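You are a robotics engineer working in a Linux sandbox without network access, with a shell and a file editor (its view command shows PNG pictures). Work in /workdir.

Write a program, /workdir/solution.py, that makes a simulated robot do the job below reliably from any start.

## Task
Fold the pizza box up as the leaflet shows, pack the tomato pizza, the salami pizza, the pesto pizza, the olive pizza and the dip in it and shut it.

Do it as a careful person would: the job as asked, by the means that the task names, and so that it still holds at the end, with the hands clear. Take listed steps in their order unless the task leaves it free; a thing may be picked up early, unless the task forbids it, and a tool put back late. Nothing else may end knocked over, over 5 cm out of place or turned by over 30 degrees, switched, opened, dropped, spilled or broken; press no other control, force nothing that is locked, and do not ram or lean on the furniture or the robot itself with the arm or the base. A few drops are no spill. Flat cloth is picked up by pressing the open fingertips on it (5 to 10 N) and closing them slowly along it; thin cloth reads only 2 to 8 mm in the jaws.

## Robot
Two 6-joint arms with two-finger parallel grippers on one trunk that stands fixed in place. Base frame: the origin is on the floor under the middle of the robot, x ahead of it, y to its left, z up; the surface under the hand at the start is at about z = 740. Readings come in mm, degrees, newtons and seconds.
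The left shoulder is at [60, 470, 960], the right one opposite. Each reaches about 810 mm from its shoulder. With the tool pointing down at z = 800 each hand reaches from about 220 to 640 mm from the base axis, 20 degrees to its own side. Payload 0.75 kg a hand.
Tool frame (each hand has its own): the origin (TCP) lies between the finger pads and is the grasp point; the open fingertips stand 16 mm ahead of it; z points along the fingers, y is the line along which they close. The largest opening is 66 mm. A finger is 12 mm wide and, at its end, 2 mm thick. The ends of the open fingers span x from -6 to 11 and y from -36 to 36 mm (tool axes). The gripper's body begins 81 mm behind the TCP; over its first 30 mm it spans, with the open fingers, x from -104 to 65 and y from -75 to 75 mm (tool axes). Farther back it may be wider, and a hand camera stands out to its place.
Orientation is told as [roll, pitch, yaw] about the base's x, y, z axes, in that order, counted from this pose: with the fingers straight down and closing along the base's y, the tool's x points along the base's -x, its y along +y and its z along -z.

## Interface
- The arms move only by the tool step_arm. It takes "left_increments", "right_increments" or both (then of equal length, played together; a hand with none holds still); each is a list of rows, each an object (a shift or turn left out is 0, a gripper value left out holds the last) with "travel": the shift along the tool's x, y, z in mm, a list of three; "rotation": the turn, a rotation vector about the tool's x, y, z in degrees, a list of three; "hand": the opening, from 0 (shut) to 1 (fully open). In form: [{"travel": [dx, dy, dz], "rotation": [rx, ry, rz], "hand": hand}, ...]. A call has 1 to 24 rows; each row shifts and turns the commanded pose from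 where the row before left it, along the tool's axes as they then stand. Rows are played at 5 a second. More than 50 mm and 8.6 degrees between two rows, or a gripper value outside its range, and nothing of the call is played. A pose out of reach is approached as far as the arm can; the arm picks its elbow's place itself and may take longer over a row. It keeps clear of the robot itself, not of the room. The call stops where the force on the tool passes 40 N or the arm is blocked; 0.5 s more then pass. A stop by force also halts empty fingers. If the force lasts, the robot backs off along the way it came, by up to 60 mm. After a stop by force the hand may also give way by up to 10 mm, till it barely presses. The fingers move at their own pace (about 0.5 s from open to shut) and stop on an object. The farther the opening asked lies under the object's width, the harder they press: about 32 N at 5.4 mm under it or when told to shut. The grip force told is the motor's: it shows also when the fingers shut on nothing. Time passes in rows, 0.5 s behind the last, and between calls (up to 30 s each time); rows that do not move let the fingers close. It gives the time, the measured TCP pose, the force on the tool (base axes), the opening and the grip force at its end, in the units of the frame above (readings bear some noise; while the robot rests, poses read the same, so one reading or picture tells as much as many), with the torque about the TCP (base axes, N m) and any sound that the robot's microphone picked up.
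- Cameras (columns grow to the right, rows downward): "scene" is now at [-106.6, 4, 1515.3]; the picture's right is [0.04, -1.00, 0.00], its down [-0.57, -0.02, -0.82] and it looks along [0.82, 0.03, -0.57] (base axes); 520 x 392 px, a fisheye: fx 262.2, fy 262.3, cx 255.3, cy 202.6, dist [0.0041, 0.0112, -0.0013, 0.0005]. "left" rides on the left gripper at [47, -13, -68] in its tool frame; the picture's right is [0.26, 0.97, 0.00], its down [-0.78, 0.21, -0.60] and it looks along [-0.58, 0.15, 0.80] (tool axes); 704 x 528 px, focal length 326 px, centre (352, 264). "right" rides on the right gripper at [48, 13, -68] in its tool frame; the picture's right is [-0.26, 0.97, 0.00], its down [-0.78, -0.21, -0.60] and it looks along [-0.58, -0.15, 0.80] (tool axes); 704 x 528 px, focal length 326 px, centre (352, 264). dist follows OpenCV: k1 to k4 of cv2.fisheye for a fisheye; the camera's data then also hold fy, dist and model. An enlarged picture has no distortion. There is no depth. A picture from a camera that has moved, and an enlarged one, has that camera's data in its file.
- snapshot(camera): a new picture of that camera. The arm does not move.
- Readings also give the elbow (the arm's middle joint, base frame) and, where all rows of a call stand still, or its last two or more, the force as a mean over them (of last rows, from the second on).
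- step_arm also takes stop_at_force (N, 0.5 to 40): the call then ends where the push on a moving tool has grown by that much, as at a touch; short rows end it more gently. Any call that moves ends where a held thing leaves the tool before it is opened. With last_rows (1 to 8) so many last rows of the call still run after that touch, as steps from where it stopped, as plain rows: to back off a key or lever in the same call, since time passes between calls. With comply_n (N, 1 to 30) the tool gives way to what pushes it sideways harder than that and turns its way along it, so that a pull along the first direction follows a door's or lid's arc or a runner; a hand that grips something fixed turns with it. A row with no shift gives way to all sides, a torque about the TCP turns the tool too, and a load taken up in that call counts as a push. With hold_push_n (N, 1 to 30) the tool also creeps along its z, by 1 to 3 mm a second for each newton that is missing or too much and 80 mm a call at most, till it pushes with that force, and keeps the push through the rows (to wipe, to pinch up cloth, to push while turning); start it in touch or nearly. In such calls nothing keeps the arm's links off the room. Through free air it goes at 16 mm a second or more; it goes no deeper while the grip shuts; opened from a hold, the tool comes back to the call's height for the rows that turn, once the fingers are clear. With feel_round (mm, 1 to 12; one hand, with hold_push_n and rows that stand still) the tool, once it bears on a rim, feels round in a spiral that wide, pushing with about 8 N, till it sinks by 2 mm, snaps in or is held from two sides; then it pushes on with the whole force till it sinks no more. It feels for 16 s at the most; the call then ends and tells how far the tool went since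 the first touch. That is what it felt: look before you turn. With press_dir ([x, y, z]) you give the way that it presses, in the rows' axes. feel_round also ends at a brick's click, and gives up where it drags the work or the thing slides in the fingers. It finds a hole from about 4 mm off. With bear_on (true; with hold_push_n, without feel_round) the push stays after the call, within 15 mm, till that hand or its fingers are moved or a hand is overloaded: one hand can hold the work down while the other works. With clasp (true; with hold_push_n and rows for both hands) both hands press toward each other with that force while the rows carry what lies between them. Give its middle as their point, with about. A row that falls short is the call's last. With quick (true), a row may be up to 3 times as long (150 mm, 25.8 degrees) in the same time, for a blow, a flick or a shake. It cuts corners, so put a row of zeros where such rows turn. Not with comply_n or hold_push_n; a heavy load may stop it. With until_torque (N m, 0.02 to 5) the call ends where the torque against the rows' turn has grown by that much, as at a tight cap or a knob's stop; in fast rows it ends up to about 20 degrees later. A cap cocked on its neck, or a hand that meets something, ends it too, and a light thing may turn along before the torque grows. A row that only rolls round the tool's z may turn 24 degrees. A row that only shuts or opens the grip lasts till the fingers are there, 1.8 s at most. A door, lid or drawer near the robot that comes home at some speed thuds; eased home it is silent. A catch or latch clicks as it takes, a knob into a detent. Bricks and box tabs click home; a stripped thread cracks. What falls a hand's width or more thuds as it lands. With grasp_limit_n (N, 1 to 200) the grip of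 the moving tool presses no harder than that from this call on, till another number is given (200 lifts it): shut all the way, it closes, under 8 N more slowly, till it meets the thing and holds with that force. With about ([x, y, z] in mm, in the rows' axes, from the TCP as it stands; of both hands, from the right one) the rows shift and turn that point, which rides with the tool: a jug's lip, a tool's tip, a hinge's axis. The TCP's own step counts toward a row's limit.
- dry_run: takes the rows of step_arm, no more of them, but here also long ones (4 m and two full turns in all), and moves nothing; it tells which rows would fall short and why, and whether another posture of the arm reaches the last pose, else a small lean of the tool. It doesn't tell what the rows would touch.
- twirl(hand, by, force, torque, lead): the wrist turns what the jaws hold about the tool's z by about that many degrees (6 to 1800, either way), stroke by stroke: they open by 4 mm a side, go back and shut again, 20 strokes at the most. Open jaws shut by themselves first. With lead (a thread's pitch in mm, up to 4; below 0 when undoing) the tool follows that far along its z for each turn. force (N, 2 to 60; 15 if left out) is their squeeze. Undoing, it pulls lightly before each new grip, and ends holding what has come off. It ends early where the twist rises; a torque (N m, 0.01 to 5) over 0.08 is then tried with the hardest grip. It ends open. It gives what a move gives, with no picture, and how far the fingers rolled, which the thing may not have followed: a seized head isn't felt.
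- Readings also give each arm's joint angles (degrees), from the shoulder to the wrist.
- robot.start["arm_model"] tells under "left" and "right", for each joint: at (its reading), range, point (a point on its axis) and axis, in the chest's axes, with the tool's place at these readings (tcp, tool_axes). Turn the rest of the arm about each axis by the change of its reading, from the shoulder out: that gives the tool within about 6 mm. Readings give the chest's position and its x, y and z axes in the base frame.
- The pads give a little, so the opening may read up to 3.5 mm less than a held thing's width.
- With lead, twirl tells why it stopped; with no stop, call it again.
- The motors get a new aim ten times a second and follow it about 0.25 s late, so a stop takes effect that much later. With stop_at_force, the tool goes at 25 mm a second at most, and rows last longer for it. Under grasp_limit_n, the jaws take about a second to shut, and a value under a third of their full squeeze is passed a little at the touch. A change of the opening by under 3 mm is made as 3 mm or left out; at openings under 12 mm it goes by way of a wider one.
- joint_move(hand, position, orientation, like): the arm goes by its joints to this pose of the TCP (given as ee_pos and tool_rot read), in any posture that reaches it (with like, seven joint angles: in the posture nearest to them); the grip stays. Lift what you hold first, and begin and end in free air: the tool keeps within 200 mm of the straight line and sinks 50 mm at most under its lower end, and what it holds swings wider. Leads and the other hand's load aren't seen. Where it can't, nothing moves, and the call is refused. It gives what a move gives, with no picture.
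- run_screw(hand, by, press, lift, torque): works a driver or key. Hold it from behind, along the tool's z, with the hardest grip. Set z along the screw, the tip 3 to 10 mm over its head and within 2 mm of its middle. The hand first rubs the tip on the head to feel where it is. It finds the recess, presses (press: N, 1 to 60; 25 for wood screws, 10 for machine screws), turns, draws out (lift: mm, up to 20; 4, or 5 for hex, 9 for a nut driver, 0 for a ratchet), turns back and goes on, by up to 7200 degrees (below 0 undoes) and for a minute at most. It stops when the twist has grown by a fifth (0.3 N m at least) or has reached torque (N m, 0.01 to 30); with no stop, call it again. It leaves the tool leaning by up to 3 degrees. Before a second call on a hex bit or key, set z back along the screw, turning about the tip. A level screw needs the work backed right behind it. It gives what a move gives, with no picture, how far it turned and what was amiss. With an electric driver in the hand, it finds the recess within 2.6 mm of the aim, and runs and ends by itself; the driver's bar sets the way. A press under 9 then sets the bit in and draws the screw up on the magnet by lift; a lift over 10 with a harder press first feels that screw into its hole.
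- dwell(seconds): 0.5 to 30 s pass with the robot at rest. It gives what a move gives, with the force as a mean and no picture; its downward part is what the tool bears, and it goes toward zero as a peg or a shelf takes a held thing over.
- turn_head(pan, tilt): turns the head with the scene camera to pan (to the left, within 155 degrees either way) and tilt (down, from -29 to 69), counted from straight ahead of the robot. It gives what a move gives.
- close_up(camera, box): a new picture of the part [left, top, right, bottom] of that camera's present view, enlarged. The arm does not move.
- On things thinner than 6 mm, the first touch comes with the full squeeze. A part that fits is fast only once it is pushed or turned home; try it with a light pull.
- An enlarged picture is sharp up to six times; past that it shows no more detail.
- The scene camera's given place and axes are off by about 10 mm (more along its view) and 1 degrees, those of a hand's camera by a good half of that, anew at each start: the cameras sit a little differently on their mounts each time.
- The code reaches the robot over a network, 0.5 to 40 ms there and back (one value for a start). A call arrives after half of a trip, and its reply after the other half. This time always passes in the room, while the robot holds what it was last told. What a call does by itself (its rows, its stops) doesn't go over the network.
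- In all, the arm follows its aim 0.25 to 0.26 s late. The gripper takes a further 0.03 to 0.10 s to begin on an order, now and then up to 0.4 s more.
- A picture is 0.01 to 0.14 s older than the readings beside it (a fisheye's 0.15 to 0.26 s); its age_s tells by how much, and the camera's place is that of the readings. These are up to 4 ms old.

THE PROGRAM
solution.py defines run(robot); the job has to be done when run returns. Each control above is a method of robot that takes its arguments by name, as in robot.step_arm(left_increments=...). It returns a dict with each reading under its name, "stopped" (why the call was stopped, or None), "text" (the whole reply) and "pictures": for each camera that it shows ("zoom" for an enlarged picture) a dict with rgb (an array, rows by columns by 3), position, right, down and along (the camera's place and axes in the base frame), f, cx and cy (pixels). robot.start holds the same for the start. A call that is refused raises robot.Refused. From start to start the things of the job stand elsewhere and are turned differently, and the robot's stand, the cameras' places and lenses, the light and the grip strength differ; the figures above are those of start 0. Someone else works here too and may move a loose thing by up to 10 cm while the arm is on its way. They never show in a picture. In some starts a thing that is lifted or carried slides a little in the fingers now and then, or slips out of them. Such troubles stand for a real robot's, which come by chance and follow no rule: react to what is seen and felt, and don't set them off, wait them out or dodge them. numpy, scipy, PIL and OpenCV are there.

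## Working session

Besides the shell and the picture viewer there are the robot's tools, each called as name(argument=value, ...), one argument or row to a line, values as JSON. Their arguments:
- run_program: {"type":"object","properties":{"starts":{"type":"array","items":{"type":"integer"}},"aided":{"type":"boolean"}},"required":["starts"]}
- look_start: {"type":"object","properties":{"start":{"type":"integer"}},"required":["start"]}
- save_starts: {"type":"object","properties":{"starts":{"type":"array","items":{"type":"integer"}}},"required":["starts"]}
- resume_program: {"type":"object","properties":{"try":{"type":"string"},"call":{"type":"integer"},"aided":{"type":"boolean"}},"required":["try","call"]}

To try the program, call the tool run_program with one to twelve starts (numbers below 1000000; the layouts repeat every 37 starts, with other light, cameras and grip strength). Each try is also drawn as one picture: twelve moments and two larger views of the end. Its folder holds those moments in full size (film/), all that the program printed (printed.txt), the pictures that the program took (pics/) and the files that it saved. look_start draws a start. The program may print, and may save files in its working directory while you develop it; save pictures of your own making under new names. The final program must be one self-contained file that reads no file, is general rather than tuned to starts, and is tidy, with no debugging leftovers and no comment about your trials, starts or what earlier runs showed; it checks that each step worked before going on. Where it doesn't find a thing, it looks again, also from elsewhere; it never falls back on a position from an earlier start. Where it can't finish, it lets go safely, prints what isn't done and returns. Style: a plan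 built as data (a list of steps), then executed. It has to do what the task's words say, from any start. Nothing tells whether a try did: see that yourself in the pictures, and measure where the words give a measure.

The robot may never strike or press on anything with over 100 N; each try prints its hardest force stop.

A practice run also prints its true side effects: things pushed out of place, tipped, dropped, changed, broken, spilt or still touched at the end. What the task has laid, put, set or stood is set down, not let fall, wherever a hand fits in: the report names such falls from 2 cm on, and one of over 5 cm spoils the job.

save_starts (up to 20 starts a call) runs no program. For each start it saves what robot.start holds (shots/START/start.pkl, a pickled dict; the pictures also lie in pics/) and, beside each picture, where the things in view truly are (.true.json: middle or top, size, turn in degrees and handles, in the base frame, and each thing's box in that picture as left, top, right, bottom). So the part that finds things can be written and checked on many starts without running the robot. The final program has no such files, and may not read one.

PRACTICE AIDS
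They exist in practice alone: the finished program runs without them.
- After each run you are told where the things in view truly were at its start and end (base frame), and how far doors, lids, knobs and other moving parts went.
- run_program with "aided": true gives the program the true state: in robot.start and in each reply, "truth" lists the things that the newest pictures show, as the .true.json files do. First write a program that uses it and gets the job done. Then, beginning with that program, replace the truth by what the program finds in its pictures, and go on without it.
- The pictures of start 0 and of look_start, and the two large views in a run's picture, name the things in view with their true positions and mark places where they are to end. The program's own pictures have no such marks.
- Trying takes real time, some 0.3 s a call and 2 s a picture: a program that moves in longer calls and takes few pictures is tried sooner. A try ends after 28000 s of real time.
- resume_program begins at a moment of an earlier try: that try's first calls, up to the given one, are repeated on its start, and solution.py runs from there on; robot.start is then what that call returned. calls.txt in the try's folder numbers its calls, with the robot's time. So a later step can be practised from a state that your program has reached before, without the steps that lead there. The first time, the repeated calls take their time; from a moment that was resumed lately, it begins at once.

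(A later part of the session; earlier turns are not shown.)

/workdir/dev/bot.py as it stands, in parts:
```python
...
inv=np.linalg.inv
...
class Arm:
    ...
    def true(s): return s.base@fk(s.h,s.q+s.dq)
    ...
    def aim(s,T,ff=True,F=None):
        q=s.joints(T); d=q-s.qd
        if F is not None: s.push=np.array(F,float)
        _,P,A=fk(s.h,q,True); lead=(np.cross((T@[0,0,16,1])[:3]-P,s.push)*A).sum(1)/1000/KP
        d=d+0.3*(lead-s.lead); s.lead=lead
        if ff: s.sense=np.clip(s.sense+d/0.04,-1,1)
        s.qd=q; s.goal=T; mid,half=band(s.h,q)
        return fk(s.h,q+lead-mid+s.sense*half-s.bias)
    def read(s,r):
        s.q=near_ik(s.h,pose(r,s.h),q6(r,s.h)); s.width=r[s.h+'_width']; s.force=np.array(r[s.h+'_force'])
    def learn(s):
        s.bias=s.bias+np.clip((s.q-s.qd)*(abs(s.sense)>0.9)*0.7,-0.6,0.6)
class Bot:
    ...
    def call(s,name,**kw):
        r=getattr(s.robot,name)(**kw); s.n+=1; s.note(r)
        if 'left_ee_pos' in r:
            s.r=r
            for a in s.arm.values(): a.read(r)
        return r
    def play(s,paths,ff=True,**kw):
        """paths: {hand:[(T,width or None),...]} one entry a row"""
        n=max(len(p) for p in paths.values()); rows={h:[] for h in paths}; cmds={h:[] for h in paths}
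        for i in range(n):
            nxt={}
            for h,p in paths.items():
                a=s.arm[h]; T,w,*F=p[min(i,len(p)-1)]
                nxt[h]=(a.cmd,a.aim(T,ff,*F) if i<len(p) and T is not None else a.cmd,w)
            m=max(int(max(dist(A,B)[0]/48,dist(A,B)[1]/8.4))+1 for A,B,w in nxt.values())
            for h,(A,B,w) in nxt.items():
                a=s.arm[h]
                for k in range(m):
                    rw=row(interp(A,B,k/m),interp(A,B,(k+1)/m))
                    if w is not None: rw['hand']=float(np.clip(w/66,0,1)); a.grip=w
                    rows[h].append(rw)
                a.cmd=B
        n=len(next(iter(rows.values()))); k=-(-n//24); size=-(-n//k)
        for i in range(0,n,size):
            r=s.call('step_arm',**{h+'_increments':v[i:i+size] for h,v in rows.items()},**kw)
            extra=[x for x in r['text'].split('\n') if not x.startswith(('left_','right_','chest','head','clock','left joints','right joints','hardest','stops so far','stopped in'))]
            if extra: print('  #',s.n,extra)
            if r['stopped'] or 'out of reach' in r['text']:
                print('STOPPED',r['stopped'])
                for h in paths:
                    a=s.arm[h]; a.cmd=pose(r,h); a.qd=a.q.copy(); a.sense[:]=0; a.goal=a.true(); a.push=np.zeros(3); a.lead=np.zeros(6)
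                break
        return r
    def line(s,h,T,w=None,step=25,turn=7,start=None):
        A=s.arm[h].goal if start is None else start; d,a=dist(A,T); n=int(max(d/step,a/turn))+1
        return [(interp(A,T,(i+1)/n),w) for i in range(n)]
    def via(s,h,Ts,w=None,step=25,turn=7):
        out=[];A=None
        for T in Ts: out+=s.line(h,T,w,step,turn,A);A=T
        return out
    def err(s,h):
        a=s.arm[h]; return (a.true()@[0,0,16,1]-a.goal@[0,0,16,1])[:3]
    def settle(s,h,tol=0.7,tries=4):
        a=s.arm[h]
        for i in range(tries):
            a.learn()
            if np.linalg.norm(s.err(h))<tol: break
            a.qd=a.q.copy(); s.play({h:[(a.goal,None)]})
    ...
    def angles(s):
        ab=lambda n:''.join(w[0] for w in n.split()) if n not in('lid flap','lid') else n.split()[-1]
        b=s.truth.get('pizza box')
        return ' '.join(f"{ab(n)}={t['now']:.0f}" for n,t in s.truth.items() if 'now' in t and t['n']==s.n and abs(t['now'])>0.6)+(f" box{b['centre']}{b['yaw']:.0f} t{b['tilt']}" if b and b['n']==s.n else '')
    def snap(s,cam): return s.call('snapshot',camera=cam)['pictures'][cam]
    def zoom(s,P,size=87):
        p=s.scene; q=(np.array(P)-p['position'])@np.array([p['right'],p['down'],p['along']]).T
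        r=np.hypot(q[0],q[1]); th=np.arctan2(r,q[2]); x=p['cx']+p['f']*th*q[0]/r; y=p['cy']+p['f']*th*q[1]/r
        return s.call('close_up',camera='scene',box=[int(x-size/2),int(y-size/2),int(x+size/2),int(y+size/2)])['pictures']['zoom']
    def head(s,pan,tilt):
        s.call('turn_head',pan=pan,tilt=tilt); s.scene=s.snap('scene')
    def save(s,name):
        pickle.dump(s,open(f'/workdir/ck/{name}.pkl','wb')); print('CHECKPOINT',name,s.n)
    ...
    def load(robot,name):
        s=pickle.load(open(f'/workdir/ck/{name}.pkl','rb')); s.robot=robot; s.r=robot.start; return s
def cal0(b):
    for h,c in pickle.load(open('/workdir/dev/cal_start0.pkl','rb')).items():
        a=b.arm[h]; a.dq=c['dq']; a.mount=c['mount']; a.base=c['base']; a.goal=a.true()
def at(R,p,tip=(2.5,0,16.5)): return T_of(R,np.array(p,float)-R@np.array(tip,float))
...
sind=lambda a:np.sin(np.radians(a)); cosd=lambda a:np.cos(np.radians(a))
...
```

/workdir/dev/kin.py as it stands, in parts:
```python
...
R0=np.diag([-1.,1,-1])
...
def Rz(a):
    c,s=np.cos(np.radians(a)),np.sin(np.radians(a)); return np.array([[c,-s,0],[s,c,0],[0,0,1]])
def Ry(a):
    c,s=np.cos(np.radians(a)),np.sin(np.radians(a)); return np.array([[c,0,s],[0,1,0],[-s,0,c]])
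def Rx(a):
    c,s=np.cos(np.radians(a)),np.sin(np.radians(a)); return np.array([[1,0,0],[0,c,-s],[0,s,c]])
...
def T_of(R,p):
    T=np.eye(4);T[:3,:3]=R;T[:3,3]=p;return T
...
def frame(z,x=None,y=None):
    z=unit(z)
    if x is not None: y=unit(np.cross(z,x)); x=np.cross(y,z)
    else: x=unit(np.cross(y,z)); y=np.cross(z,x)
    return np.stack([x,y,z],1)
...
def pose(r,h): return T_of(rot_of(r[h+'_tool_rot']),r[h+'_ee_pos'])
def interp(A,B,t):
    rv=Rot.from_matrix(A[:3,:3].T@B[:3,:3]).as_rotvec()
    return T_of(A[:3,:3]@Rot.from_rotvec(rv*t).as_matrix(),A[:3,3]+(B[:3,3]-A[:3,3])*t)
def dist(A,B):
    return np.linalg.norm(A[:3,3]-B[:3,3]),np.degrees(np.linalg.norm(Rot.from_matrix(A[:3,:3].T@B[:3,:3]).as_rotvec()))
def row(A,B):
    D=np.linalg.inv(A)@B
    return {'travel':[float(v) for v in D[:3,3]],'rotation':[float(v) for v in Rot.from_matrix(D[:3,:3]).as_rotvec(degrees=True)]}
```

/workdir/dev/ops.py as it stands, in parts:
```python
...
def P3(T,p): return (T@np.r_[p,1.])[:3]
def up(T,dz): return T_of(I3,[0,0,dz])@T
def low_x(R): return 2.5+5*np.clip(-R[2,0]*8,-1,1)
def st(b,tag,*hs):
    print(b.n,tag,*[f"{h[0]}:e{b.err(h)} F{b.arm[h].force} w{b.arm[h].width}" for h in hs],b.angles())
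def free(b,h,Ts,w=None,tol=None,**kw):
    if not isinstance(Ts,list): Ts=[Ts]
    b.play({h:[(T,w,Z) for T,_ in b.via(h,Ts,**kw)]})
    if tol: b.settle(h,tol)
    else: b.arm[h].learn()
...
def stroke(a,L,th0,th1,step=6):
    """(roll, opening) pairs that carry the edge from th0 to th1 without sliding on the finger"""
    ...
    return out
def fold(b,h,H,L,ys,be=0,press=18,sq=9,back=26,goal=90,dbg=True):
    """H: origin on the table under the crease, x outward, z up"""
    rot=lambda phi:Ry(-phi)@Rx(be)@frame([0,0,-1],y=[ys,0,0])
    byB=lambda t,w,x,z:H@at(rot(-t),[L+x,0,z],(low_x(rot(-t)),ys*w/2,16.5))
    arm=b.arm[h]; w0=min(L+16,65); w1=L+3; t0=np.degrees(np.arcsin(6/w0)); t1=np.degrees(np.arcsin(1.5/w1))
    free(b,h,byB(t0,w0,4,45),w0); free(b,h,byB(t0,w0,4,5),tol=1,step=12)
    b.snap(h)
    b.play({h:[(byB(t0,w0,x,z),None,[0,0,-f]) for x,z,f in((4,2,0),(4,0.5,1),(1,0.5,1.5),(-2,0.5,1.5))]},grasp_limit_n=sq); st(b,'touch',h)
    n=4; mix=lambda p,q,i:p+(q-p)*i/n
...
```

run_program(
  starts=[0],
  aided=true,
)

```text
start 0: the program ran to its end; ended at 22 s after 22 calls; force stops 4, the hardest at 49 N; side effects: none; picture: runs/029_start0/film.png
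truly, at the start (base frame, mm): pizza box middle [361.0, -110.0, 741.0], turned -4.0 degrees; tomato pizza middle [613.0, 162.0, 759.0], turned -91.0 degrees; pizza box inside top [361.0, -108.0, 743.0], turned -4.0 degrees; salami pizza middle [606.0, 64.0, 759.0], turned -96.0 degrees; pesto pizza middle [599.0, -34.0, 759.0], turned -92.0 degrees; olive pizza middle [592.0, -131.0, 759.0], turned -97.0 degrees; dip middle [586.0, -222.0, 763.0], turned -94.0 degrees; pizza box lid middle [378.0, 118.0, 741.0], turned to 0.0 degrees (shut 90.0, open 0.0); pizza box left lid wing middle [277.0, 129.0, 741.0], turned to 0.0 degrees (shut 90.0, open 0.0); pizza box front wall middle [352.0, -226.0, 741.0], turned to -0.0 degrees (shut 90.0, open 0.0); pizza box left side middle [250.0, -101.0, 741.0], turned to 0.0 degrees (shut 90.0, open 0.0); pizza box back wall middle [370.0, 7.0, 741.0], turned to -0.0 degrees (shut 90.0, open 0.0); pizza box left front ear middle [241.0, -218.0, 741.0], turned to -0.0 degrees (shut 90.0, open 0.0); pizza box wall top middle [350.0, -254.0, 741.0], turned to -0.0 degrees (shut 90.0, open 0.0); pizza box left back ear middle [259.0, 15.0, 741.0], turned to 0.0 degrees (shut 90.0, open 0.0); pizza box lid flap middle [387.0, 225.0, 741.0], turned to 0.0 degrees (shut 90.0, open 0.0)
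truly, at the end (base frame, mm): pizza box middle [355.0, -110.0, 742.0], turned -5.0 degrees; tomato pizza middle [613.0, 162.0, 759.0], turned -91.0 degrees; pizza box inside top [355.0, -108.0, 743.0], turned -5.0 degrees; salami pizza middle [606.0, 64.0, 759.0], turned -96.0 degrees; pesto pizza middle [599.0, -34.0, 759.0], turned -92.0 degrees; olive pizza middle [592.0, -131.0, 759.0], turned -97.0 degrees; dip middle [586.0, -222.0, 763.0], turned -94.0 degrees; pizza box right side middle [467.0, -120.0, 742.0], turned to 1.1 degrees (shut 90.0, open 0.0); pizza box right front ear middle [456.0, -237.0, 742.0], turned to 0.0 degrees (shut 90.0, open 0.0); pizza box front wall middle [345.0, -226.0, 742.0], turned to 0.0 degrees (shut 90.0, open 0.0); pizza box wall top middle [342.0, -254.0, 742.0], turned to 0.0 degrees (shut 90.0, open 0.0); pizza box right back ear middle [477.0, -4.0, 742.0], turned to 0.0 degrees (shut 90.0, open 0.0); pizza box inner wall middle [340.0, -282.0, 742.0], turned to 0.0 degrees (shut 90.0, open 0.0); pizza box back wall middle [366.0, 7.0, 741.0], turned to -0.0 degrees (shut 90.0, open 0.0); serving board middle [607.0, -28.0, 745.0], turned -94.0 degrees; pizza box left side middle [244.0, -100.0, 742.0], turned to 0.0 degrees (shut 90.0, open 0.0)
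truly, parts that move: pizza box lid turns from 90 (shut) to 0 (open) degrees: 0 at the start, 0 to 0 on the way, 0 at the end; pizza box left lid wing turns from 90 (shut) to 0 (open) degrees: 0 at the start, 0 to 0 on the way, 0 at the end; pizza box front wall turns from 90 (shut) to 0 (open) degrees: -0 at the start, -0 to -0 on the way, 0 at the end; pizza box left side turns from 90 (shut) to 0 (open) degrees: 0 at the start, 0 to 0 on the way, 0 at the end; pizza box back wall turns from 90 (shut) to 0 (open) degrees: -0 at the start, -0 to -0 on the way, -0 at the end; pizza box left front ear turns from 90 (shut) to 0 (open) degrees: -0 at the start, -0 to -0 on the way, -0 at the end; pizza box wall top turns from 90 (shut) to 0 (open) degrees: -0 at the start, -0 to -0 on the way, 0 at the end; pizza box left back ear turns from 90 (shut) to 0 (open) degrees: 0 at the start, 0 to 0 on the way, 0 at the end
12 touch A [-15.6   1.    6.7] B [50.1  0.5  0.9] F [ 6.1  2.7 -0.8] w 66.0 g 0.1 rs -0.0 [361.0, -110.0]
13 press A [-15.4   0.9   6.5] B [50.1  0.5  0.7] F [-3.8 -3.8 13.3] w 65.8 g 0.1 rs -0.0 [361.0, -110.0]
14 bite A [-10.9   0.3   5.4] B [49.7  0.   0.6] F [ 0.4  2.2 25.2] w 60.8 g 0.0 rs -0.0 [360.0, -109.0]
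15 bite A [-10.7   0.3   4.1] B [49.9  0.1  0.1] F [ 0.1  0.9 33.7] w 60.8 g 0.0 rs -0.0 [360.0, -109.0]
STOPPED stopped in row 1 (right hand): the force on the tool passed its limit at 41 N (the readings are from after the stop); the commanded pose is now the measured one
16 bite A [-7.1  0.5  3.7] B [49.5  0.5  0.7] F [-2.5 -0.5  3.8] w 56.6 g 0.0 rs 0.0 [360.0, -109.0]
STOPPED stopped in row 2 (right hand): the force on the tool passed its limit at 49 N (the readings are from after the stop); the commanded pose is now the measured one
17 bite A [-5.7  0.4  3.6] B [48.3  0.4  1.2] F [-1.  -1.5  0.9] w 54.1 g 1.4 rs 0.4 [360.0, -109.0]
STOPPED stopped in row 4 (right hand): the force on the tool passed its limit at 40 N (the readings are from after the stop); the commanded pose is now the measured one
18 roll(0, 3, 6, 10) A [-3.7  0.2  7.2] B [46.4  0.2  8. ] F [-3.4 -2.9  0. ] w 50.1 g 0.0 rs 1.1 [357.0, -109.0]
STOPPED stopped in row 9 (right hand): the force on the tool passed its limit at 41 N (the readings are from after the stop); the commanded pose is now the measured one
20 back A [-4.  -1.1  5.2] B [37.4 -0.2 31.4] F [1.9 2.  0.2] w 49.0 g 0.1 rs 1.1 [356.0, -109.0]
```

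```bash
cd /workdir; python3 - <<'EOF'
s=open('dev/ops.py').read()
i=s.index('def fold(b,h,H,L')
s=s[:i]+'''def foot(R,side,w):
    """lowest corner of one fingertip, in tool axes"""
    return (low_x(R),side*(w/2+0.75-0.75*np.clip(side*R[2,1]*8,-1,1)),16.5)
def fold(b,h,H,L,ys,be=0,press=15,sq=10,back=26,goal=90,pull=7,strokes=(86,116),key='right side'):
    """H: origin on the table under the crease, x outward, z up"""
    rot=lambda phi:Ry(-phi)@Rx(be)@frame([0,0,-1],y=[ys,0,0])
    byB=lambda t,w,x,z:H@at(rot(-t),[L+x,0,z],(low_x(rot(-t)),ys*w/2,16.5))
    arm=b.arm[h]; w0=min(L+16,65); w1=L+5; t0=np.degrees(np.arcsin(6/w0)); t1=np.degrees(np.arcsin(3/w1))
    force=lambda x,z:H[:3,:3]@[-x,0,-z]
    def log(tag):
        T=inv(H)@arm.true(); w=arm.width
        A=P3(T,foot(T,-ys,w)); Bp=P3(T,[low_x(T),ys*w/2,16.5])
        print(b.n,tag,'A',A,'B',Bp,'F',arm.force@H[:3,:3],'w',w,'g',b.r[h+'_grasp_force'],b.angles())
    free(b,h,byB(t0,w0,4,45),w0); free(b,h,byB(t0,w0,4,5),tol=1,step=12)
    b.snap(h)
    b.play({h:[(byB(t0,w0,x,z),None,force(0,f)) for x,z,f in((4,2,0),(4,0.5,1),(1,0.5,2),(-2,0.5,2))]},grasp_limit_n=sq); log('touch')
    n=4; mix=lambda p,q,i:p+(q-p)*i/n
    b.play({h:[(byB(t0,mix(w0,w1,i),-2,0.5),mix(w0,w1,i),force(1,3)) for i in range(1,n+1)]+[(byB(t1,w1,-2,0.5),None,force(2,f)) for f in (4,8)]}); log('bite')
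    w=arm.width; T0=arm.true(); A=P3(inv(H)@T0,[low_x(T0),-ys*w/2,16.5]); A[2]=3.3; F=force(pull,press)
    byA=lambda phi,w:H@at(rot(phi),A,(*foot(rot(phi),-ys,w)[:1],-ys*w/2,16.5))
    byA=lambda phi,w:up(H@at(rot(phi),A,(low_x(rot(phi)),-ys*w/2,16.5)),1.5*max(sind(phi),0))
    b.play({h:[(byA(-t1,w),None,force(3,press))]+[(byA(p,w),w-6,F) for p in (-t1,-1,2,5,10)]}); log('lift')
    if arm.width<L-2 or b.r[h+'_grasp_force']<2: return False
    a=arm.width+1-L
    run=lambda path,tag,bite=0,F=F:(b.play({h:[(byA(p,w),w-bite,F) for p,w in path]}),log(tag))
    top=56; s=stroke(a,L,0,top,5); k=[p for p in s if p[0]>12]
    for i in range(0,len(k),3): run(k[i:i+3],'stroke1',8)
    if arm.width<s[-1][1]-5: return False
    F=force(0,10)
    for nxt in strokes:
        th=top-back; k=[p for p in s if p[0]>s[-1][0]-back][::-1]; wo=min(k[-1][1]+9,66)
        s=stroke(a,L,th,nxt); wo=min(max(wo,s[0][1]+7),66)
        run(k+[(k[-1][0]-4,wo)]+[(p,wo) for p in np.linspace(k[-1][0]-4,0,5)[1:]],'back',0,F)
        b.snap(h)
        run(s,f'stroke {nxt}',0,F); top=nxt
    k=[p for p in s if p[0]>s[-1][0]-back][::-1]
    run(k+[(p,k[-1][1]+8) for p in np.linspace(k[-1][0]-4,0,4)],'back',0,F)
    w=arm.width
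    b.play({h:[(byA(0,w),None,Z)]},grasp_limit_n=200)
    free(b,h,up(byA(0,w),70)); log('done')
    return True
'''
open('dev/ops.py','w').write(s)
EOF
cat > solution.py <<'EOF'
import sys
sys.path.insert(0,'/workdir/dev')
from ops import *
def run(robot):
    b=Bot(robot); cal0(b); b.verbose=False
    b.head(0,55)
    free(b,'left',T_of(R0,[300,330,1000])); b.snap('right')
    B=T_of(Rz(-4.34),[361.1,-109.6,740])
    ok=fold(b,'right',B@T_of(I3,[86.5,-50,0]),50,-1)
    b.snap('right'); b.call('dwell',seconds=10); st(b,'wait'); b.save('a')
    b.zoom((B@[0,0,30,1])[:3],130)
EOF
```

```text
(no output)
```

run_program(
  starts=[0],
  aided=true,
)

```text
start 0: the program ran to its end; ended at 44 s after 25 calls; force stops 0; side effects: none; picture: runs/030_start0/film.png
truly, at the start (base frame, mm): pizza box middle [361.0, -110.0, 741.0], turned -4.0 degrees; tomato pizza middle [613.0, 162.0, 759.0], turned -91.0 degrees; pizza box inside top [361.0, -108.0, 743.0], turned -4.0 degrees; salami pizza middle [606.0, 64.0, 759.0], turned -96.0 degrees; pesto pizza middle [599.0, -34.0, 759.0], turned -92.0 degrees; olive pizza middle [592.0, -131.0, 759.0], turned -97.0 degrees; dip middle [586.0, -222.0, 763.0], turned -94.0 degrees; pizza box lid middle [378.0, 118.0, 741.0], turned to 0.0 degrees (shut 90.0, open 0.0); pizza box left lid wing middle [277.0, 129.0, 741.0], turned to 0.0 degrees (shut 90.0, open 0.0); pizza box front wall middle [352.0, -226.0, 741.0], turned to -0.0 degrees (shut 90.0, open 0.0); pizza box left side middle [250.0, -101.0, 741.0], turned to 0.0 degrees (shut 90.0, open 0.0); pizza box back wall middle [370.0, 7.0, 741.0], turned to -0.0 degrees (shut 90.0, open 0.0); pizza box left front ear middle [241.0,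 -218.0, 741.0], turned to -0.0 degrees (shut 90.0, open 0.0); pizza box wall top middle [350.0, -254.0, 741.0], turned to -0.0 degrees (shut 90.0, open 0.0); pizza box left back ear middle [259.0, 15.0, 741.0], turned to 0.0 degrees (shut 90.0, open 0.0); pizza box lid flap middle [387.0, 225.0, 741.0], turned to 0.0 degrees (shut 90.0, open 0.0)
truly, at the end (base frame, mm): pizza box middle [347.0, -108.0, 742.0], turned -6.0 degrees; tomato pizza middle [613.0, 162.0, 759.0], turned -91.0 degrees; pizza box inside top [348.0, -106.0, 743.0], turned -6.0 degrees; salami pizza middle [606.0, 64.0, 759.0], turned -96.0 degrees; pesto pizza middle [599.0, -34.0, 759.0], turned -92.0 degrees; olive pizza middle [592.0, -131.0, 759.0], turned -97.0 degrees; dip middle [586.0, -222.0, 763.0], turned -94.0 degrees; pizza box right side middle [453.0, -118.0, 757.0], turned to 37.6 degrees (shut 90.0, open 0.0); pizza box right front ear middle [442.0, -235.0, 757.0], turned to 0.0 degrees (shut 90.0, open 0.0); pizza box front wall middle [336.0, -224.0, 742.0], turned to 0.0 degrees (shut 90.0, open 0.0); pizza box right back ear middle [464.0, -2.0, 757.0], turned to 0.0 degrees (shut 90.0, open 0.0); pizza box wall top middle [333.0, -252.0, 742.0], turned to -0.0 degrees (shut 90.0, open 0.0); pizza box inner wall middle [331.0, -280.0, 742.0], turned to -0.0 degrees (shut 90.0, open 0.0); pizza box back wall middle [359.0, 8.0, 741.0], turned to -0.0 degrees (shut 90.0, open 0.0); serving board middle [607.0, -28.0, 745.0], turned -94.0 degrees; pizza box left side middle [236.0, -97.0, 742.0], turned to 0.0 degrees (shut 90.0, open 0.0)
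truly, parts that move: pizza box lid turns from 90 (shut) to 0 (open) degrees: 0 at the start, 0 to 0 on the way, 0 at the end; pizza box left lid wing turns from 90 (shut) to 0 (open) degrees: 0 at the start, 0 to 0 on the way, 0 at the end; pizza box front wall turns from 90 (shut) to 0 (open) degrees: -0 at the start, -0 to 0.1 on the way, 0 at the end; pizza box left side turns from 90 (shut) to 0 (open) degrees: 0 at the start, 0 to 0 on the way, 0 at the end; pizza box back wall turns from 90 (shut) to 0 (open) degrees: -0 at the start, -0 to -0 on the way, -0 at the end; pizza box left front ear turns from 90 (shut) to 0 (open) degrees: -0 at the start, -0 to -0 on the way, 0 at the end; pizza box wall top turns from 90 (shut) to 0 (open) degrees: -0 at the start, -0 to -0 on the way, -0 at the end; pizza box left back ear turns from 90 (shut) to 0 (open) degrees: 0 at the start, 0 to 0 on the way, 0 at the end
8 touch A [-14.7  -0.5   6.7] B [51.3 -0.6  0.8] F [6.7 3.5 0.8] w 66.0 g 0.0  box[361.0, -110.0, 741.0]-4 t0
9 bite A [-7.7  0.5  3.4] B [46.3  0.5  0.4] F [ 2.6 -0.5 22.4] w 53.6 g 0.1  box[357.0, -108.0, 742.0]-5 t0
10 lift A [-14.6  -0.6   3.7] B [36.9 -0.5 12.1] F [ 7.1  0.7 15.4] w 50.7 g 9.4 rs=13 box[350.0, -108.0, 741.0]-5 t0
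11 stroke1 A [-15.2  -0.9   3.4] B [32.1 -0.8 23.9] F [ 9.2  2.9 16.4] w 50.1 g 8.3 rs=28 box[350.0, -108.0, 741.0]-5 t0
12 stroke1 A [-13.4  -1.4   3.2] B [25.7 -0.9 33.1] F [ 5.3 -1.5 25. ] w 47.7 g 9.9 rs=41 box[350.0, -108.0, 741.0]-5 t0
13 stroke1 A [-12.7  -1.5   3.3] B [17.8 -0.9 40.9] F [ 2.6 -2.1 23.5] w 46.9 g 8.6 rs=54 box[350.0, -108.0, 741.0]-5 t0
14 back A [-11.6   0.6   3.5] B [49.2  0.9  3.5] F [-3.2 -2.  16. ] w 60.1 g 0.3 rs=22 box[350.0, -107.0, 742.0]-5 t0
16 stroke 86 A [-12.7   0.1   3.5] B [16.2 -0.1 39.9] F [-4.  -1.8 20.3] w 45.0 g 8.1 rs=68 box[350.0, -107.0, 741.0]-5 t0
17 back A [-13.    1.6   3.4] B [40.1  2.1  3.3] F [-5.4 -1.8 17.1] w 52.3 g 0.6 rs=33 box[350.0, -108.0, 742.0]-5 t0
19 stroke 116 A [-14.9   1.5   3.3] B [ 9.8  1.4 35.4] F [-6.8 -5.5 25.9] w 39.0 g 8.9 rs=84 box[348.0, -107.0, 741.0]-5 t0
20 back A [-11.8   2.1   4.9] B [27.6  2.3  5.3] F [-0.6  0.3 15.8] w 38.6 g 10.0 rs=32 box[349.0, -107.0, 742.0]-5 t0
22 done A [-4.6  2.5 72.6] B [27.   2.5 72.6] F [ 0.1 -1.  -2.7] w 30.9 g 0.0 rs=38 box[347.0, -108.0, 742.0]-6 t0
24 wait rs=38 box[347.0, -108.0, 742.0]-6 t0
CHECKPOINT a 24
```

```bash
cd /workdir; cat >> dev/ops.py <<'EOF'
def bend(b,h,H,L,ys,th0,th1,be=0,a=3,press=10,hold=0,key='right side',approach=True):
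    rot=lambda phi:Ry(-phi)@Rx(be)@frame([0,0,-1],y=[ys,0,0]); arm=b.arm[h]
    byA=lambda phi,w,z=3.3:up(H@at(rot(phi),[-a,0,z],(low_x(rot(phi)),-ys*w/2,16.5)),1.5*max(sind(phi),0))
    F=[0,0,-press]; s=stroke(a,L,th0,th1,6); wo=min(s[0][1]+12,66)
    if approach:
        free(b,h,byA(0,wo,65),wo); free(b,h,byA(0,wo,8),tol=1)
        b.play({h:[(byA(0,wo,4),None,Z),(byA(0,wo),None,F)]},grasp_limit_n=200)
    ramp=lambda p,w0,w1:[(byA(p,w),w,F) for w in np.linspace(w0,w1,int(abs(w1-w0)/7)+2)[1:]]
    b.play({h:ramp(0,arm.grip,s[0][1])+[(byA(p,w),w-1,F) for p,w in s]})
    if hold: b.call('dwell',seconds=hold)
    top=b.truth[key]['now']; print(b.n,'top',th1,top,'w',arm.width,s[-1],'g',b.r[h+'_grasp_force'],'F',arm.force,b.err(h),b.angles())
    b.play({h:ramp(s[-1][0],s[-1][1],66)+[(byA(p,66),66,F) for p in np.linspace(s[-1][0],0,8)[1:]]})
    print('  rest',b.truth[key]['now']); 
    return b.truth[key]['now']
EOF
cat > solution.py <<'EOF'
import sys
sys.path.insert(0,'/workdir/dev')
from ops import *
def run(robot):
    b=Bot.load(robot,'a'); b.snap('right')
    B=T_of(Rz(-5.7),[347.3,-108,740]); H=B@T_of(I3,[86.5,-50,0])
    th=38
    for i,(t,hold) in enumerate(((85,0),(85,10),(100,0),(115,0),(115,0),(130,0),(130,10))):
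        th=bend(b,'right',H,50,-1,th,t,hold=hold,approach=i==0)
    b.call('dwell',seconds=20); st(b,'wait')
    free(b,'right',up(b.arm['right'].true(),80)); b.save('b')
    b.zoom((B@[0,0,30,1])[:3],130)
EOF
```

```text
(no output)
```

resume_program(
  try="runs/030_start0",
  call=24,
  aided=true,
)

```text
start 0: the program ran to its end; ended at 144 s after 25 calls; force stops 1, the hardest at 40 N; side effects: none; picture: runs/031_start0/film.png
truly, at the start (base frame, mm): pizza box middle [361.0, -110.0, 741.0], turned -4.0 degrees; tomato pizza middle [613.0, 162.0, 759.0], turned -91.0 degrees; pizza box inside top [361.0, -108.0, 743.0], turned -4.0 degrees; salami pizza middle [606.0, 64.0, 759.0], turned -96.0 degrees; pesto pizza middle [599.0, -34.0, 759.0], turned -92.0 degrees; olive pizza middle [592.0, -131.0, 759.0], turned -97.0 degrees; dip middle [586.0, -222.0, 763.0], turned -94.0 degrees; pizza box lid middle [378.0, 118.0, 741.0], turned to 0.0 degrees (shut 90.0, open 0.0); pizza box left lid wing middle [277.0, 129.0, 741.0], turned to 0.0 degrees (shut 90.0, open 0.0); pizza box front wall middle [352.0, -226.0, 741.0], turned to -0.0 degrees (shut 90.0, open 0.0); pizza box left side middle [250.0, -101.0, 741.0], turned to 0.0 degrees (shut 90.0, open 0.0); pizza box back wall middle [370.0, 7.0, 741.0], turned to -0.0 degrees (shut 90.0, open 0.0); pizza box left front ear middle [241.0, -218.0, 741.0], turned to -0.0 degrees (shut 90.0, open 0.0); pizza box wall top middle [350.0, -254.0, 741.0], turned to -0.0 degrees (shut 90.0, open 0.0); pizza box left back ear middle [259.0, 15.0, 741.0], turned to 0.0 degrees (shut 90.0, open 0.0); pizza box lid flap middle [387.0, 225.0, 741.0], turned to 0.0 degrees (shut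 90.0, open 0.0)
truly, at the end (base frame, mm): pizza box middle [342.0, -115.0, 742.0], turned -4.0 degrees; tomato pizza middle [613.0, 162.0, 759.0], turned -91.0 degrees; pizza box inside top [342.0, -114.0, 743.0], turned -4.0 degrees; salami pizza middle [606.0, 64.0, 759.0], turned -96.0 degrees; pesto pizza middle [599.0, -34.0, 759.0], turned -92.0 degrees; olive pizza middle [592.0, -131.0, 759.0], turned -97.0 degrees; dip middle [586.0, -222.0, 763.0], turned -94.0 degrees; pizza box right side middle [435.0, -121.0, 766.0], turned to 75.5 degrees (shut 90.0, open 0.0); pizza box right front ear middle [428.0, -238.0, 766.0], turned to 0.0 degrees (shut 90.0, open 0.0); pizza box front wall middle [335.0, -232.0, 742.0], turned to 0.1 degrees (shut 90.0, open 0.0); pizza box right back ear middle [442.0, -5.0, 766.0], turned to 0.0 degrees (shut 90.0, open 0.0); pizza box wall top middle [333.0, -260.0, 742.0], turned to -0.0 degrees (shut 90.0, open 0.0); pizza box inner wall middle [332.0, -288.0, 742.0], turned to -0.0 degrees (shut 90.0, open 0.0); pizza box back wall middle [350.0, 1.0, 741.0], turned to -0.0 degrees (shut 90.0, open 0.0); serving board middle [607.0, -28.0, 745.0], turned -94.0 degrees; pizza box left side middle [231.0, -108.0, 742.0], turned to 0.0 degrees (shut 90.0, open 0.0)
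truly, parts that move: pizza box lid turns from 90 (shut) to 0 (open) degrees: 0 at the start, 0 to 0 on the way, 0 at the end; pizza box left lid wing turns from 90 (shut) to 0 (open) degrees: 0 at the start, 0 to 0 on the way, 0 at the end; pizza box front wall turns from 90 (shut) to 0 (open) degrees: -0 at the start, -0 to 0.1 on the way, 0.1 at the end; pizza box left side turns from 90 (shut) to 0 (open) degrees: 0 at the start, 0 to 0 on the way, 0 at the end; pizza box back wall turns from 90 (shut) to 0 (open) degrees: -0 at the start, -0 to 0.3 on the way, -0 at the end; pizza box left front ear turns from 90 (shut) to 0 (open) degrees: -0 at the start, -0 to 0.2 on the way, 0.2 at the end; pizza box wall top turns from 90 (shut) to 0 (open) degrees: -0 at the start, -0 to -0 on the way, -0 at the end; pizza box left back ear turns from 90 (shut) to 0 (open) degrees: 0 at the start, 0 to 0 on the way, 0 at the end
STOPPED stopped in row 2 (right hand): the force on the tool passed its limit at 40 N (the readings are from after the stop); the commanded pose is now the measured one
STOPPED stopped in row 11 (right hand): the held thing left the tool; the commanded pose is now the measured one
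31 top 85 81.4 w 36.8 (np.float64(44.58305409028448), np.float64(37.875549708332606)) g 3.7 F [-0.5  0.7  3. ] [0. 0. 0.] rs=81 box[345.0, -109.0, 742.0]-6 t0
  rest 42.9
34 top 85 80.2 w 34.8 (np.float64(39.66531092266127), np.float64(35.05197653616273)) g 5.3 F [ 2.   0.6 19.3] [-0.9 -4.   0.1] rs=80 box[344.0, -111.0, 741.0]-6 t0
  rest 44.5
STOPPED stopped in row 16 (right hand): the held thing left the tool; the commanded pose is now the measured one
36 top 100 100.1 w 31.5 (52, np.float64(32.606934180484075)) g 0.0 F [-0.8 -1.   8. ] [0. 0. 0.] rs=100 box[346.0, -111.0, 741.0]-6 t0
  rest 53.3
38 top 115 114.6 w 19.6 (52, np.float64(21.45445778994676)) g 0.2 F [-2.5 -1.3 18.6] [-1.9 -3.2 -1. ] rs=115 box[345.0, -111.0, 742.0]-5 t0
  rest 58.1
40 top 115 115.6 w 18.9 (52, np.float64(21.45445778994676)) g 0.0 F [ 0.2 -0.8 20. ] [-1.7 -2.5 -1.3] rs=116 box[344.0, -113.0, 742.0]-4 t0
  rest 60.7
42 top 130 126.6 w 9.2 (52, np.float64(8.903135195423172)) g 12.1 F [-1.2 -2.5 19.9] [-1.4 -2.5 -0.4] rs=127 box[343.0, -114.0, 741.0]-4 t0
  rest 65.9
45 top 130 128.0 w 8.6 (52, np.float64(8.903135195423172)) g 10.3 F [ 3.7 -0.4 24.3] [-1.  -2.2 -0.5] rs=128 box[343.0, -115.0, 741.0]-3 t0
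  rest 75.5
47 wait rs=76 box[343.0, -115.0, 742.0]-3 t0
CHECKPOINT b 48
```

```bash
cd /workdir; sed -i "s/    if hold: b.call('dwell',seconds=hold)/    for i in range(0,hold,30): b.call('dwell',seconds=min(30,hold-i))/; s/'w',arm.width,s\[-1\],/'w',arm.width,np.array(s[-1]),/" dev/ops.py
cat > solution.py <<'EOF'
import sys
sys.path.insert(0,'/workdir/dev')
from ops import *
def run(robot):
    b=Bot.load(robot,'b'); b.snap('right')
    B=T_of(Rz(-3.3),[342.6,-115,740]); H=B@T_of(I3,[86.5,-50,0])
    th=75
    for i,(t,hold) in enumerate(((130,10),(130,30),(130,60),(138,0),(138,10),(138,30))):
        th=bend(b,'right',H,50,-1,th,t,hold=hold,approach=i==0,press=7)
    b.call('dwell',seconds=30); st(b,'wait')
    b.call('dwell',seconds=30); st(b,'wait')
    free(b,'right',up(b.arm['right'].true(),80)); b.save('c')
    b.zoom((B@[0,0,30,1])[:3],130)
EOF
```

```text
(no output)
```

resume_program(
  try="runs/031_start0",
  call=48,
  aided=true,
)

```text
start 0: the program ran to its end; ended at 407 s after 30 calls; force stops 2, the hardest at 40 N; side effects: none; picture: runs/032_start0/film.png
truly, at the start (base frame, mm): pizza box middle [361.0, -110.0, 741.0], turned -4.0 degrees; tomato pizza middle [613.0, 162.0, 759.0], turned -91.0 degrees; pizza box inside top [361.0, -108.0, 743.0], turned -4.0 degrees; salami pizza middle [606.0, 64.0, 759.0], turned -96.0 degrees; pesto pizza middle [599.0, -34.0, 759.0], turned -92.0 degrees; olive pizza middle [592.0, -131.0, 759.0], turned -97.0 degrees; dip middle [586.0, -222.0, 763.0], turned -94.0 degrees; pizza box lid middle [378.0, 118.0, 741.0], turned to 0.0 degrees (shut 90.0, open 0.0); pizza box left lid wing middle [277.0, 129.0, 741.0], turned to 0.0 degrees (shut 90.0, open 0.0);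 pizza box front wall middle [352.0, -226.0, 741.0], turned to -0.0 degrees (shut 90.0, open 0.0); pizza box left side middle [250.0, -101.0, 741.0], turned to 0.0 degrees (shut 90.0, open 0.0); pizza box back wall middle [370.0, 7.0, 741.0], turned to -0.0 degrees (shut 90.0, open 0.0); pizza box left front ear middle [241.0, -218.0, 741.0], turned to -0.0 degrees (shut 90.0, open 0.0); pizza box wall top middle [350.0, -254.0, 741.0], turned to -0.0 degrees (shut 90.0, open 0.0); pizza box left back ear middle [259.0, 15.0, 741.0], turned to 0.0 degrees (shut 90.0, open 0.0); pizza box lid flap middle [387.0, 225.0, 741.0], turned to 0.0 degrees (shut 90.0, open 0.0)
truly, at the end (base frame, mm): pizza box middle [343.0, -108.0, 742.0], turned -4.0 degrees; tomato pizza middle [613.0, 162.0, 759.0], turned -91.0 degrees; pizza box inside top [343.0, -107.0, 743.0], turned -4.0 degrees; salami pizza middle [606.0, 64.0, 759.0], turned -96.0 degrees; pesto pizza middle [599.0, -34.0, 759.0], turned -92.0 degrees; olive pizza middle [592.0, -131.0, 759.0], turned -97.0 degrees; dip middle [586.0, -222.0, 763.0], turned -94.0 degrees; pizza box right side middle [432.0, -115.0, 766.0], turned to 81.7 degrees (shut 90.0, open 0.0); pizza box right front ear middle [424.0, -232.0, 766.0], turned to -0.3 degrees (shut 90.0, open 0.0); pizza box front wall middle [334.0, -225.0, 742.0], turned to 0.0 degrees (shut 90.0, open 0.0); pizza box wall top middle [332.0, -253.0, 742.0], turned to -0.0 degrees (shut 90.0, open 0.0); pizza box right back ear middle [441.0, 1.0, 766.0], turned to -0.2 degrees (shut 90.0, open 0.0); pizza box inner wall middle [330.0, -281.0, 742.0], turned to -0.0 degrees (shut 90.0, open 0.0); serving board middle [607.0, -28.0, 745.0], turned -94.0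 degrees; pizza box back wall middle [351.0, 8.0, 741.0], turned to -0.0 degrees (shut 90.0, open 0.0); pizza box left side middle [231.0, -100.0, 742.0], turned to 1.3 degrees (shut 90.0, open 0.0)
truly, parts that move: pizza box lid turns from 90 (shut) to 0 (open) degrees: 0 at the start, 0 to 0 on the way, 0 at the end; pizza box left lid wing turns from 90 (shut) to 0 (open) degrees: 0 at the start, 0 to 0 on the way, 0 at the end; pizza box front wall turns from 90 (shut) to 0 (open) degrees: -0 at the start, -0 to 0.3 on the way, 0 at the end; pizza box left side turns from 90 (shut) to 0 (open) degrees: 0 at the start, 0 to 1.6 on the way, 1.3 at the end; pizza box back wall turns from 90 (shut) to 0 (open) degrees: -0 at the start, -0.3 to 0.3 on the way, -0 at the end; pizza box left front ear turns from 90 (shut) to 0 (open) degrees: -0 at the start, -0 to 0.4 on the way, 0.3 at the end; pizza box wall top turns from 90 (shut) to 0 (open) degrees: -0 at the start, -0 to -0 on the way, -0 at the end; pizza box left back ear turns from 90 (shut) to 0 (open) degrees: 0 at the start, 0 to 0 on the way, 0 at the end
58 top 130 130.8 w 7.4 [52.   8.9] g 0.1 F [ 1.7 -0.8 15.8] [ 0.2 -0.9 -0.5] rs=131 box[345.0, -116.0, 741.0]-4 t0
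  rest 77.1
61 top 130 128.5 w 8.8 [52.   8.9] g 6.1 F [ 2.5 -0.5 19.1] [-1.   0.1 -0.2] rs=128 box[341.0, -117.0, 741.0]-3 t0
  rest 77.0
65 top 130 128.7 w 8.6 [52.   8.9] g 3.8 F [-0.5  0.1  1.1] [-1.5 -0.2  1.4] ls=1 rs=129 box[340.0, -120.0, 743.0]-1 t1
  rest 76.9
67 top 138 134.7 w 3.6 [52.   1.9] g 5.9 F [1.  1.5 2.8] [2.2 3.1 7.8] ls=1 rs=135 box[349.0, -116.0, 743.0]-2 t1
  rest 77.2
70 top 138 135.6 w 3.5 [52.   1.9] g 7.8 F [-0.5  0.   1.3] [0.2 1.2 5.9] ls=1 rs=136 rfe=-2 rbe=-2 box[349.0, -113.0, 742.0]-4 t0
  rest 79.8
73 top 138 139.6 w 2.2 [52.   1.9] g 27.7 F [0.7 1.3 2.2] [0.2 0.2 5.7] ls=1 rs=140 rfe=-7 rbe=-8 box[350.0, -111.0, 742.0]-4 t0
  rest 82.5
75 wait ls=1 rs=82 box[343.0, -108.0, 742.0]-4 t0
76 wait ls=1 rs=82 box[343.0, -108.0, 742.0]-4 t0
CHECKPOINT c 77
```

```bash
cd /workdir; python3 - <<'EOF'
s=open('dev/bot.py').read()
i=s.index('    def play(s,paths'); j=s.index('    def line(s,h,T')
s=s[:i]+'''    def play(s,paths,ff=True,**kw):
        """paths: {hand:[(T,width or None,force),...]} one entry a row; False if stopped"""
        n=max(len(p) for p in paths.values()); rows={h:[] for h in paths}; owner=[]
        for i in range(n):
            nxt={}
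            for h,p in paths.items():
                a=s.arm[h]; T,w,*F=p[min(i,len(p)-1)]
                nxt[h]=(a.cmd,a.aim(T,ff,*F) if i<len(p) and T is not None else a.cmd,w)
            m=max(int(max(dist(A,B)[0]/48,dist(A,B)[1]/8.4))+1 for A,B,w in nxt.values()); owner+=[i]*m
            for h,(A,B,w) in nxt.items():
                a=s.arm[h]
                for k in range(m):
                    rw=row(interp(A,B,k/m),interp(A,B,(k+1)/m))
                    if w is not None: rw['hand']=float(np.clip(w/66,0,1)); a.grip=w
                    rows[h].append(rw)
                a.cmd=B
        n=len(owner); k=-(-n//24); size=-(-n//k)
        for i in range(0,n,size):
            r=s.call('step_arm',**{h+'_increments':v[i:i+size] for h,v in rows.items()},**kw)
            extra=[x for x in r['text'].split('\\n') if not x.startswith(('left_','right_','chest','head','clock','left joints','right joints','hardest','stops so far','stopped in'))]
            if extra: print('  #',s.n,extra)
            if r['stopped'] or 'out of reach' in r['text']:
                print('STOPPED',s.n,(r['stopped'] or '')[:90])
                for h in paths:
                    a=s.arm[h]; a.cmd=pose(r,h); a.qd=a.q.copy(); a.sense[:]=0; a.goal=a.true(); a.push=np.zeros(3); a.lead=np.zeros(6)
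                if 'held thing' in (r['stopped'] or ''):
                    at_=owner[min(i+int(r['stopped'].split()[3])-1,n-1)]
                    return s.play({h:p[min(at_,len(p)-1):] for h,p in paths.items()},ff,**kw)
                return False
        return True
'''+s[j:]
open('dev/bot.py','w').write(s)
EOF
cat > dev/ops.py <<'EOF'
from bot import *
Z=np.zeros(3); I3=np.eye(3)
def P3(T,p): return (T@np.r_[p,1.])[:3]
def up(T,dz): return T_of(I3,[0,0,dz])@T
def shift(*p): return T_of(I3,p)
def low_x(R): return 2.5+5*np.clip(-R[2,0]*8,-1,1)
def st(b,tag,*hs):
    print(b.n,tag,*[f"{h[0]}:e{b.err(h)} F{b.arm[h].force} w{b.arm[h].width} g{b.r[h+'_grasp_force']}" for h in hs],b.angles())
def free(b,h,Ts,w=None,tol=None,**kw):
    if not isinstance(Ts,list): Ts=[Ts]
    ok=b.play({h:[(T,w,Z) for T,_ in b.via(h,Ts,**kw)]})
    if tol: b.settle(h,tol)
    else: b.arm[h].learn()
    return ok
def wait(b,t): b.call('dwell',seconds=t)
def span(a,c,step): return np.linspace(a,c,int(abs(c-a)/step)+2)
def ray(a): return np.array([cosd(a),sind(a)])
def set_of(th,n=1): return 0.65*(th-12*n)
def face(a,L,th,knee=0,r=None):
    """point of the outer face, r from the crease, seen from the pinning fingertip"""
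    return np.array([a,-1.5])+knee*ray(th/2)+((L if r is None else r)-knee)*ray(th)+1.5*ray(th-90)
def opening(a,L,th,phi,knee=0):
    e=face(a,L,th,knee); n=ray(th-90)
    w=e@ray(phi)-0.087*(e@ray(phi+90))
    if th>phi+60: w=max(w,e@n/(ray(phi)@n))
    return w
def rolling(a,L,th0,th1,knee=0,step=6):
    s=max(face(a,L,th0,knee)[1],0); out=[]
    for th in span(th0,th1,step):
        e=face(a,L,th,knee); phi=min(np.degrees(np.arctan2(e[1],e[0])-np.arcsin(min(s/np.hypot(*e),0.9))),50)
        out.append((phi,opening(a,L,th,phi,knee)))
    return out
def pressing(a,L,th0,th1,knee=0,step=6):
    out=[]
    for th in span(th0,th1,step):
        e=face(a,L,th,knee,0.68*L); phi=min(np.degrees(np.arctan2(e[1],e[0])),0.9*(th-th0),49)
        out.append((phi,opening(a,L,th,phi,knee)))
    return out
class Fold:
    """H: origin on the table under the crease, x outward, z up"""
    def __init__(s,b,h,H,L,ys,knee=0,be=0,key=None): s.__dict__.update(locals()); s.arm=b.arm[h]
    def rot(s,phi): return Ry(-phi)@Rx(s.be)@frame([0,0,-1],y=[s.ys,0,0])
    def byB(s,t,w,x,z): R=s.rot(-t); return s.H@at(R,[s.L+x,0,z],(low_x(R),s.ys*w/2,16.5))
    def byA(s,a,phi,w,z=3.5): R=s.rot(phi); return s.H@at(R,[-a,0,z+1.5*max(sind(phi),0)],(low_x(R),-s.ys*w/2,16.5))
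    def force(s,x,z): return s.H[:3,:3]@[-x,0,-z]
    def tipA(s): T=inv(s.H)@s.arm.true(); return P3(T,[low_x(T),-s.ys*s.arm.width/2,16.5])
    def log(s,tag): print(s.b.n,tag,'A',s.tipA(),'F',s.arm.force@s.H[:3,:3],'w',s.arm.width,'g',s.b.r[s.h+'_grasp_force'],s.b.angles())
    def run(s,a,path,F,bite=0,**kw): return s.b.play({s.h:[(s.byA(a,p,w),w-bite,F) for p,w in path]},**kw)
    def pry(s,press=15,sq=10,pull=6,top=54):
        b,h,L,arm=s.b,s.h,s.L,s.arm; w0=min(L+16,66); w1=L+6; t0=np.degrees(np.arcsin(6/w0)); t1=np.degrees(np.arcsin(3/w1))
        free(b,h,s.byB(t0,w0,4,45),w0); free(b,h,s.byB(t0,w0,4,5),tol=1,step=12)
        b.snap(h)
        b.play({h:[(s.byB(t0,w0,x,z),None,s.force(0,f)) for x,z,f in((4,2,0),(4,0.5,1),(1,0.5,2),(-1.5,0.5,2))]+[(s.byB(t0,w,-1.5,0.5),w,s.force(1,3)) for w in span(w0,w1,3)[1:]]+[(s.byB(t1,w1,-1.5,0.5),None,s.force(2,f)) for f in (4,8)]},grasp_limit_n=sq); s.log('bite')
        w=arm.width; a=-s.tipA()[0]; F=s.force(pull,press)
        b.play({h:[(s.byA(a,-t1,w),None,s.force(3,press))]+[(s.byA(a,p,w),w-6,F) for p in (-t1,-1,2,5,10)]}); s.log('lift')
        if arm.width<L-3 or b.r[h+'_grasp_force']<2: return False
        a1=arm.width+1-L; k=[p for p in rolling(a1,L,0,top,s.knee,5) if p[0]>12]
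        s.H=s.H@shift(s.tipA()[0]+a1,0,0); a=a1-(s.tipA()[0]+a1)
        s.run(a1,k,s.force(pull,press),8); s.log('pried'); wait(b,3)
        ok=arm.width>k[-1][1]-5
        s.release(a1,*k[-1]); s.a=a1
        return ok
    def release(s,a,phi,w):
        s.run(a,[(phi,x) for x in span(w,66,8)[1:]]+[(p,66) for p in span(phi,0,7)[1:]],s.force(0,7),grasp_limit_n=200); s.log('rest')
    def stroke(s,a,path,hold=4):
        ok=s.run(a,[(0,w) for w in span(66,min(path[0][1],66),8)[1:]]+[(p,min(w,66)) for p,w in path],s.force(0,8)); wait(s.b,hold); s.log('top')
        s.release(a,*path[-1]); return ok
    def place(s,a,lift=8):
        free(s.b,s.h,[up(s.arm.goal,lift),s.byA(a,0,66,3+lift)],66,step=12); free(s.b,s.h,s.byA(a,0,66,7),tol=1)
        s.b.play({s.h:[(s.byA(a,0,66,4),None,Z),(s.byA(a,0,66),None,s.force(0,8))]})
    def leave(s): free(s.b,s.h,[up(s.arm.goal,10),up(s.arm.goal,75)])
    def all(s,goal=90):
        n=2 if s.knee else 1; L=s.L
        if not s.pry(): s.leave(); return False
        th=set_of(54,n)-4
        s.stroke(s.a,rolling(s.a,L,th,86,s.knee)); th=set_of(86,n)-4
        s.stroke(s.a,rolling(s.a,L,th,126,s.knee)); th=set_of(126,n)-4
        a=min(0.84*L,60-face(0,L,th,s.knee)[0]); s.place(a)
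        s.stroke(a,pressing(a,L,th,goal/0.65+12*n,s.knee),8)
        s.leave(); s.log('done'); return True
def pin(b,h,B,p,R,F=14,w=60):
    L=at(R,[*p,3],(low_x(R),0,16.5)); free(b,h,[up(B@L,70),up(B@L,6)],w,tol=1.5)
    b.play({h:[(up(B@L,1),None,Z),(B@L,None,[0,0,-F])]}); st(b,'pin',h)
def unpin(b,h,dz=70): free(b,h,[up(b.arm[h].true(),8),up(b.arm[h].true(),dz)])
EOF
cat > solution.py <<'EOF'
import sys
sys.path.insert(0,'/workdir/dev')
from ops import *
def run(robot):
    b=Bot(robot); cal0(b); b.verbose=False
    b.head(0,55)
    free(b,'left',T_of(R0,[300,330,1000])); b.snap('right')
    B=T_of(Rz(-4.34),[361.1,-109.6,740])
    ok=Fold(b,'right',B@shift(86.5,-50,0),50,-1).all()
    b.snap('right'); st(b,'end'); b.save('a')
    b.zoom((B@[0,0,30,1])[:3],130)
EOF
```

```text
(no output)
```

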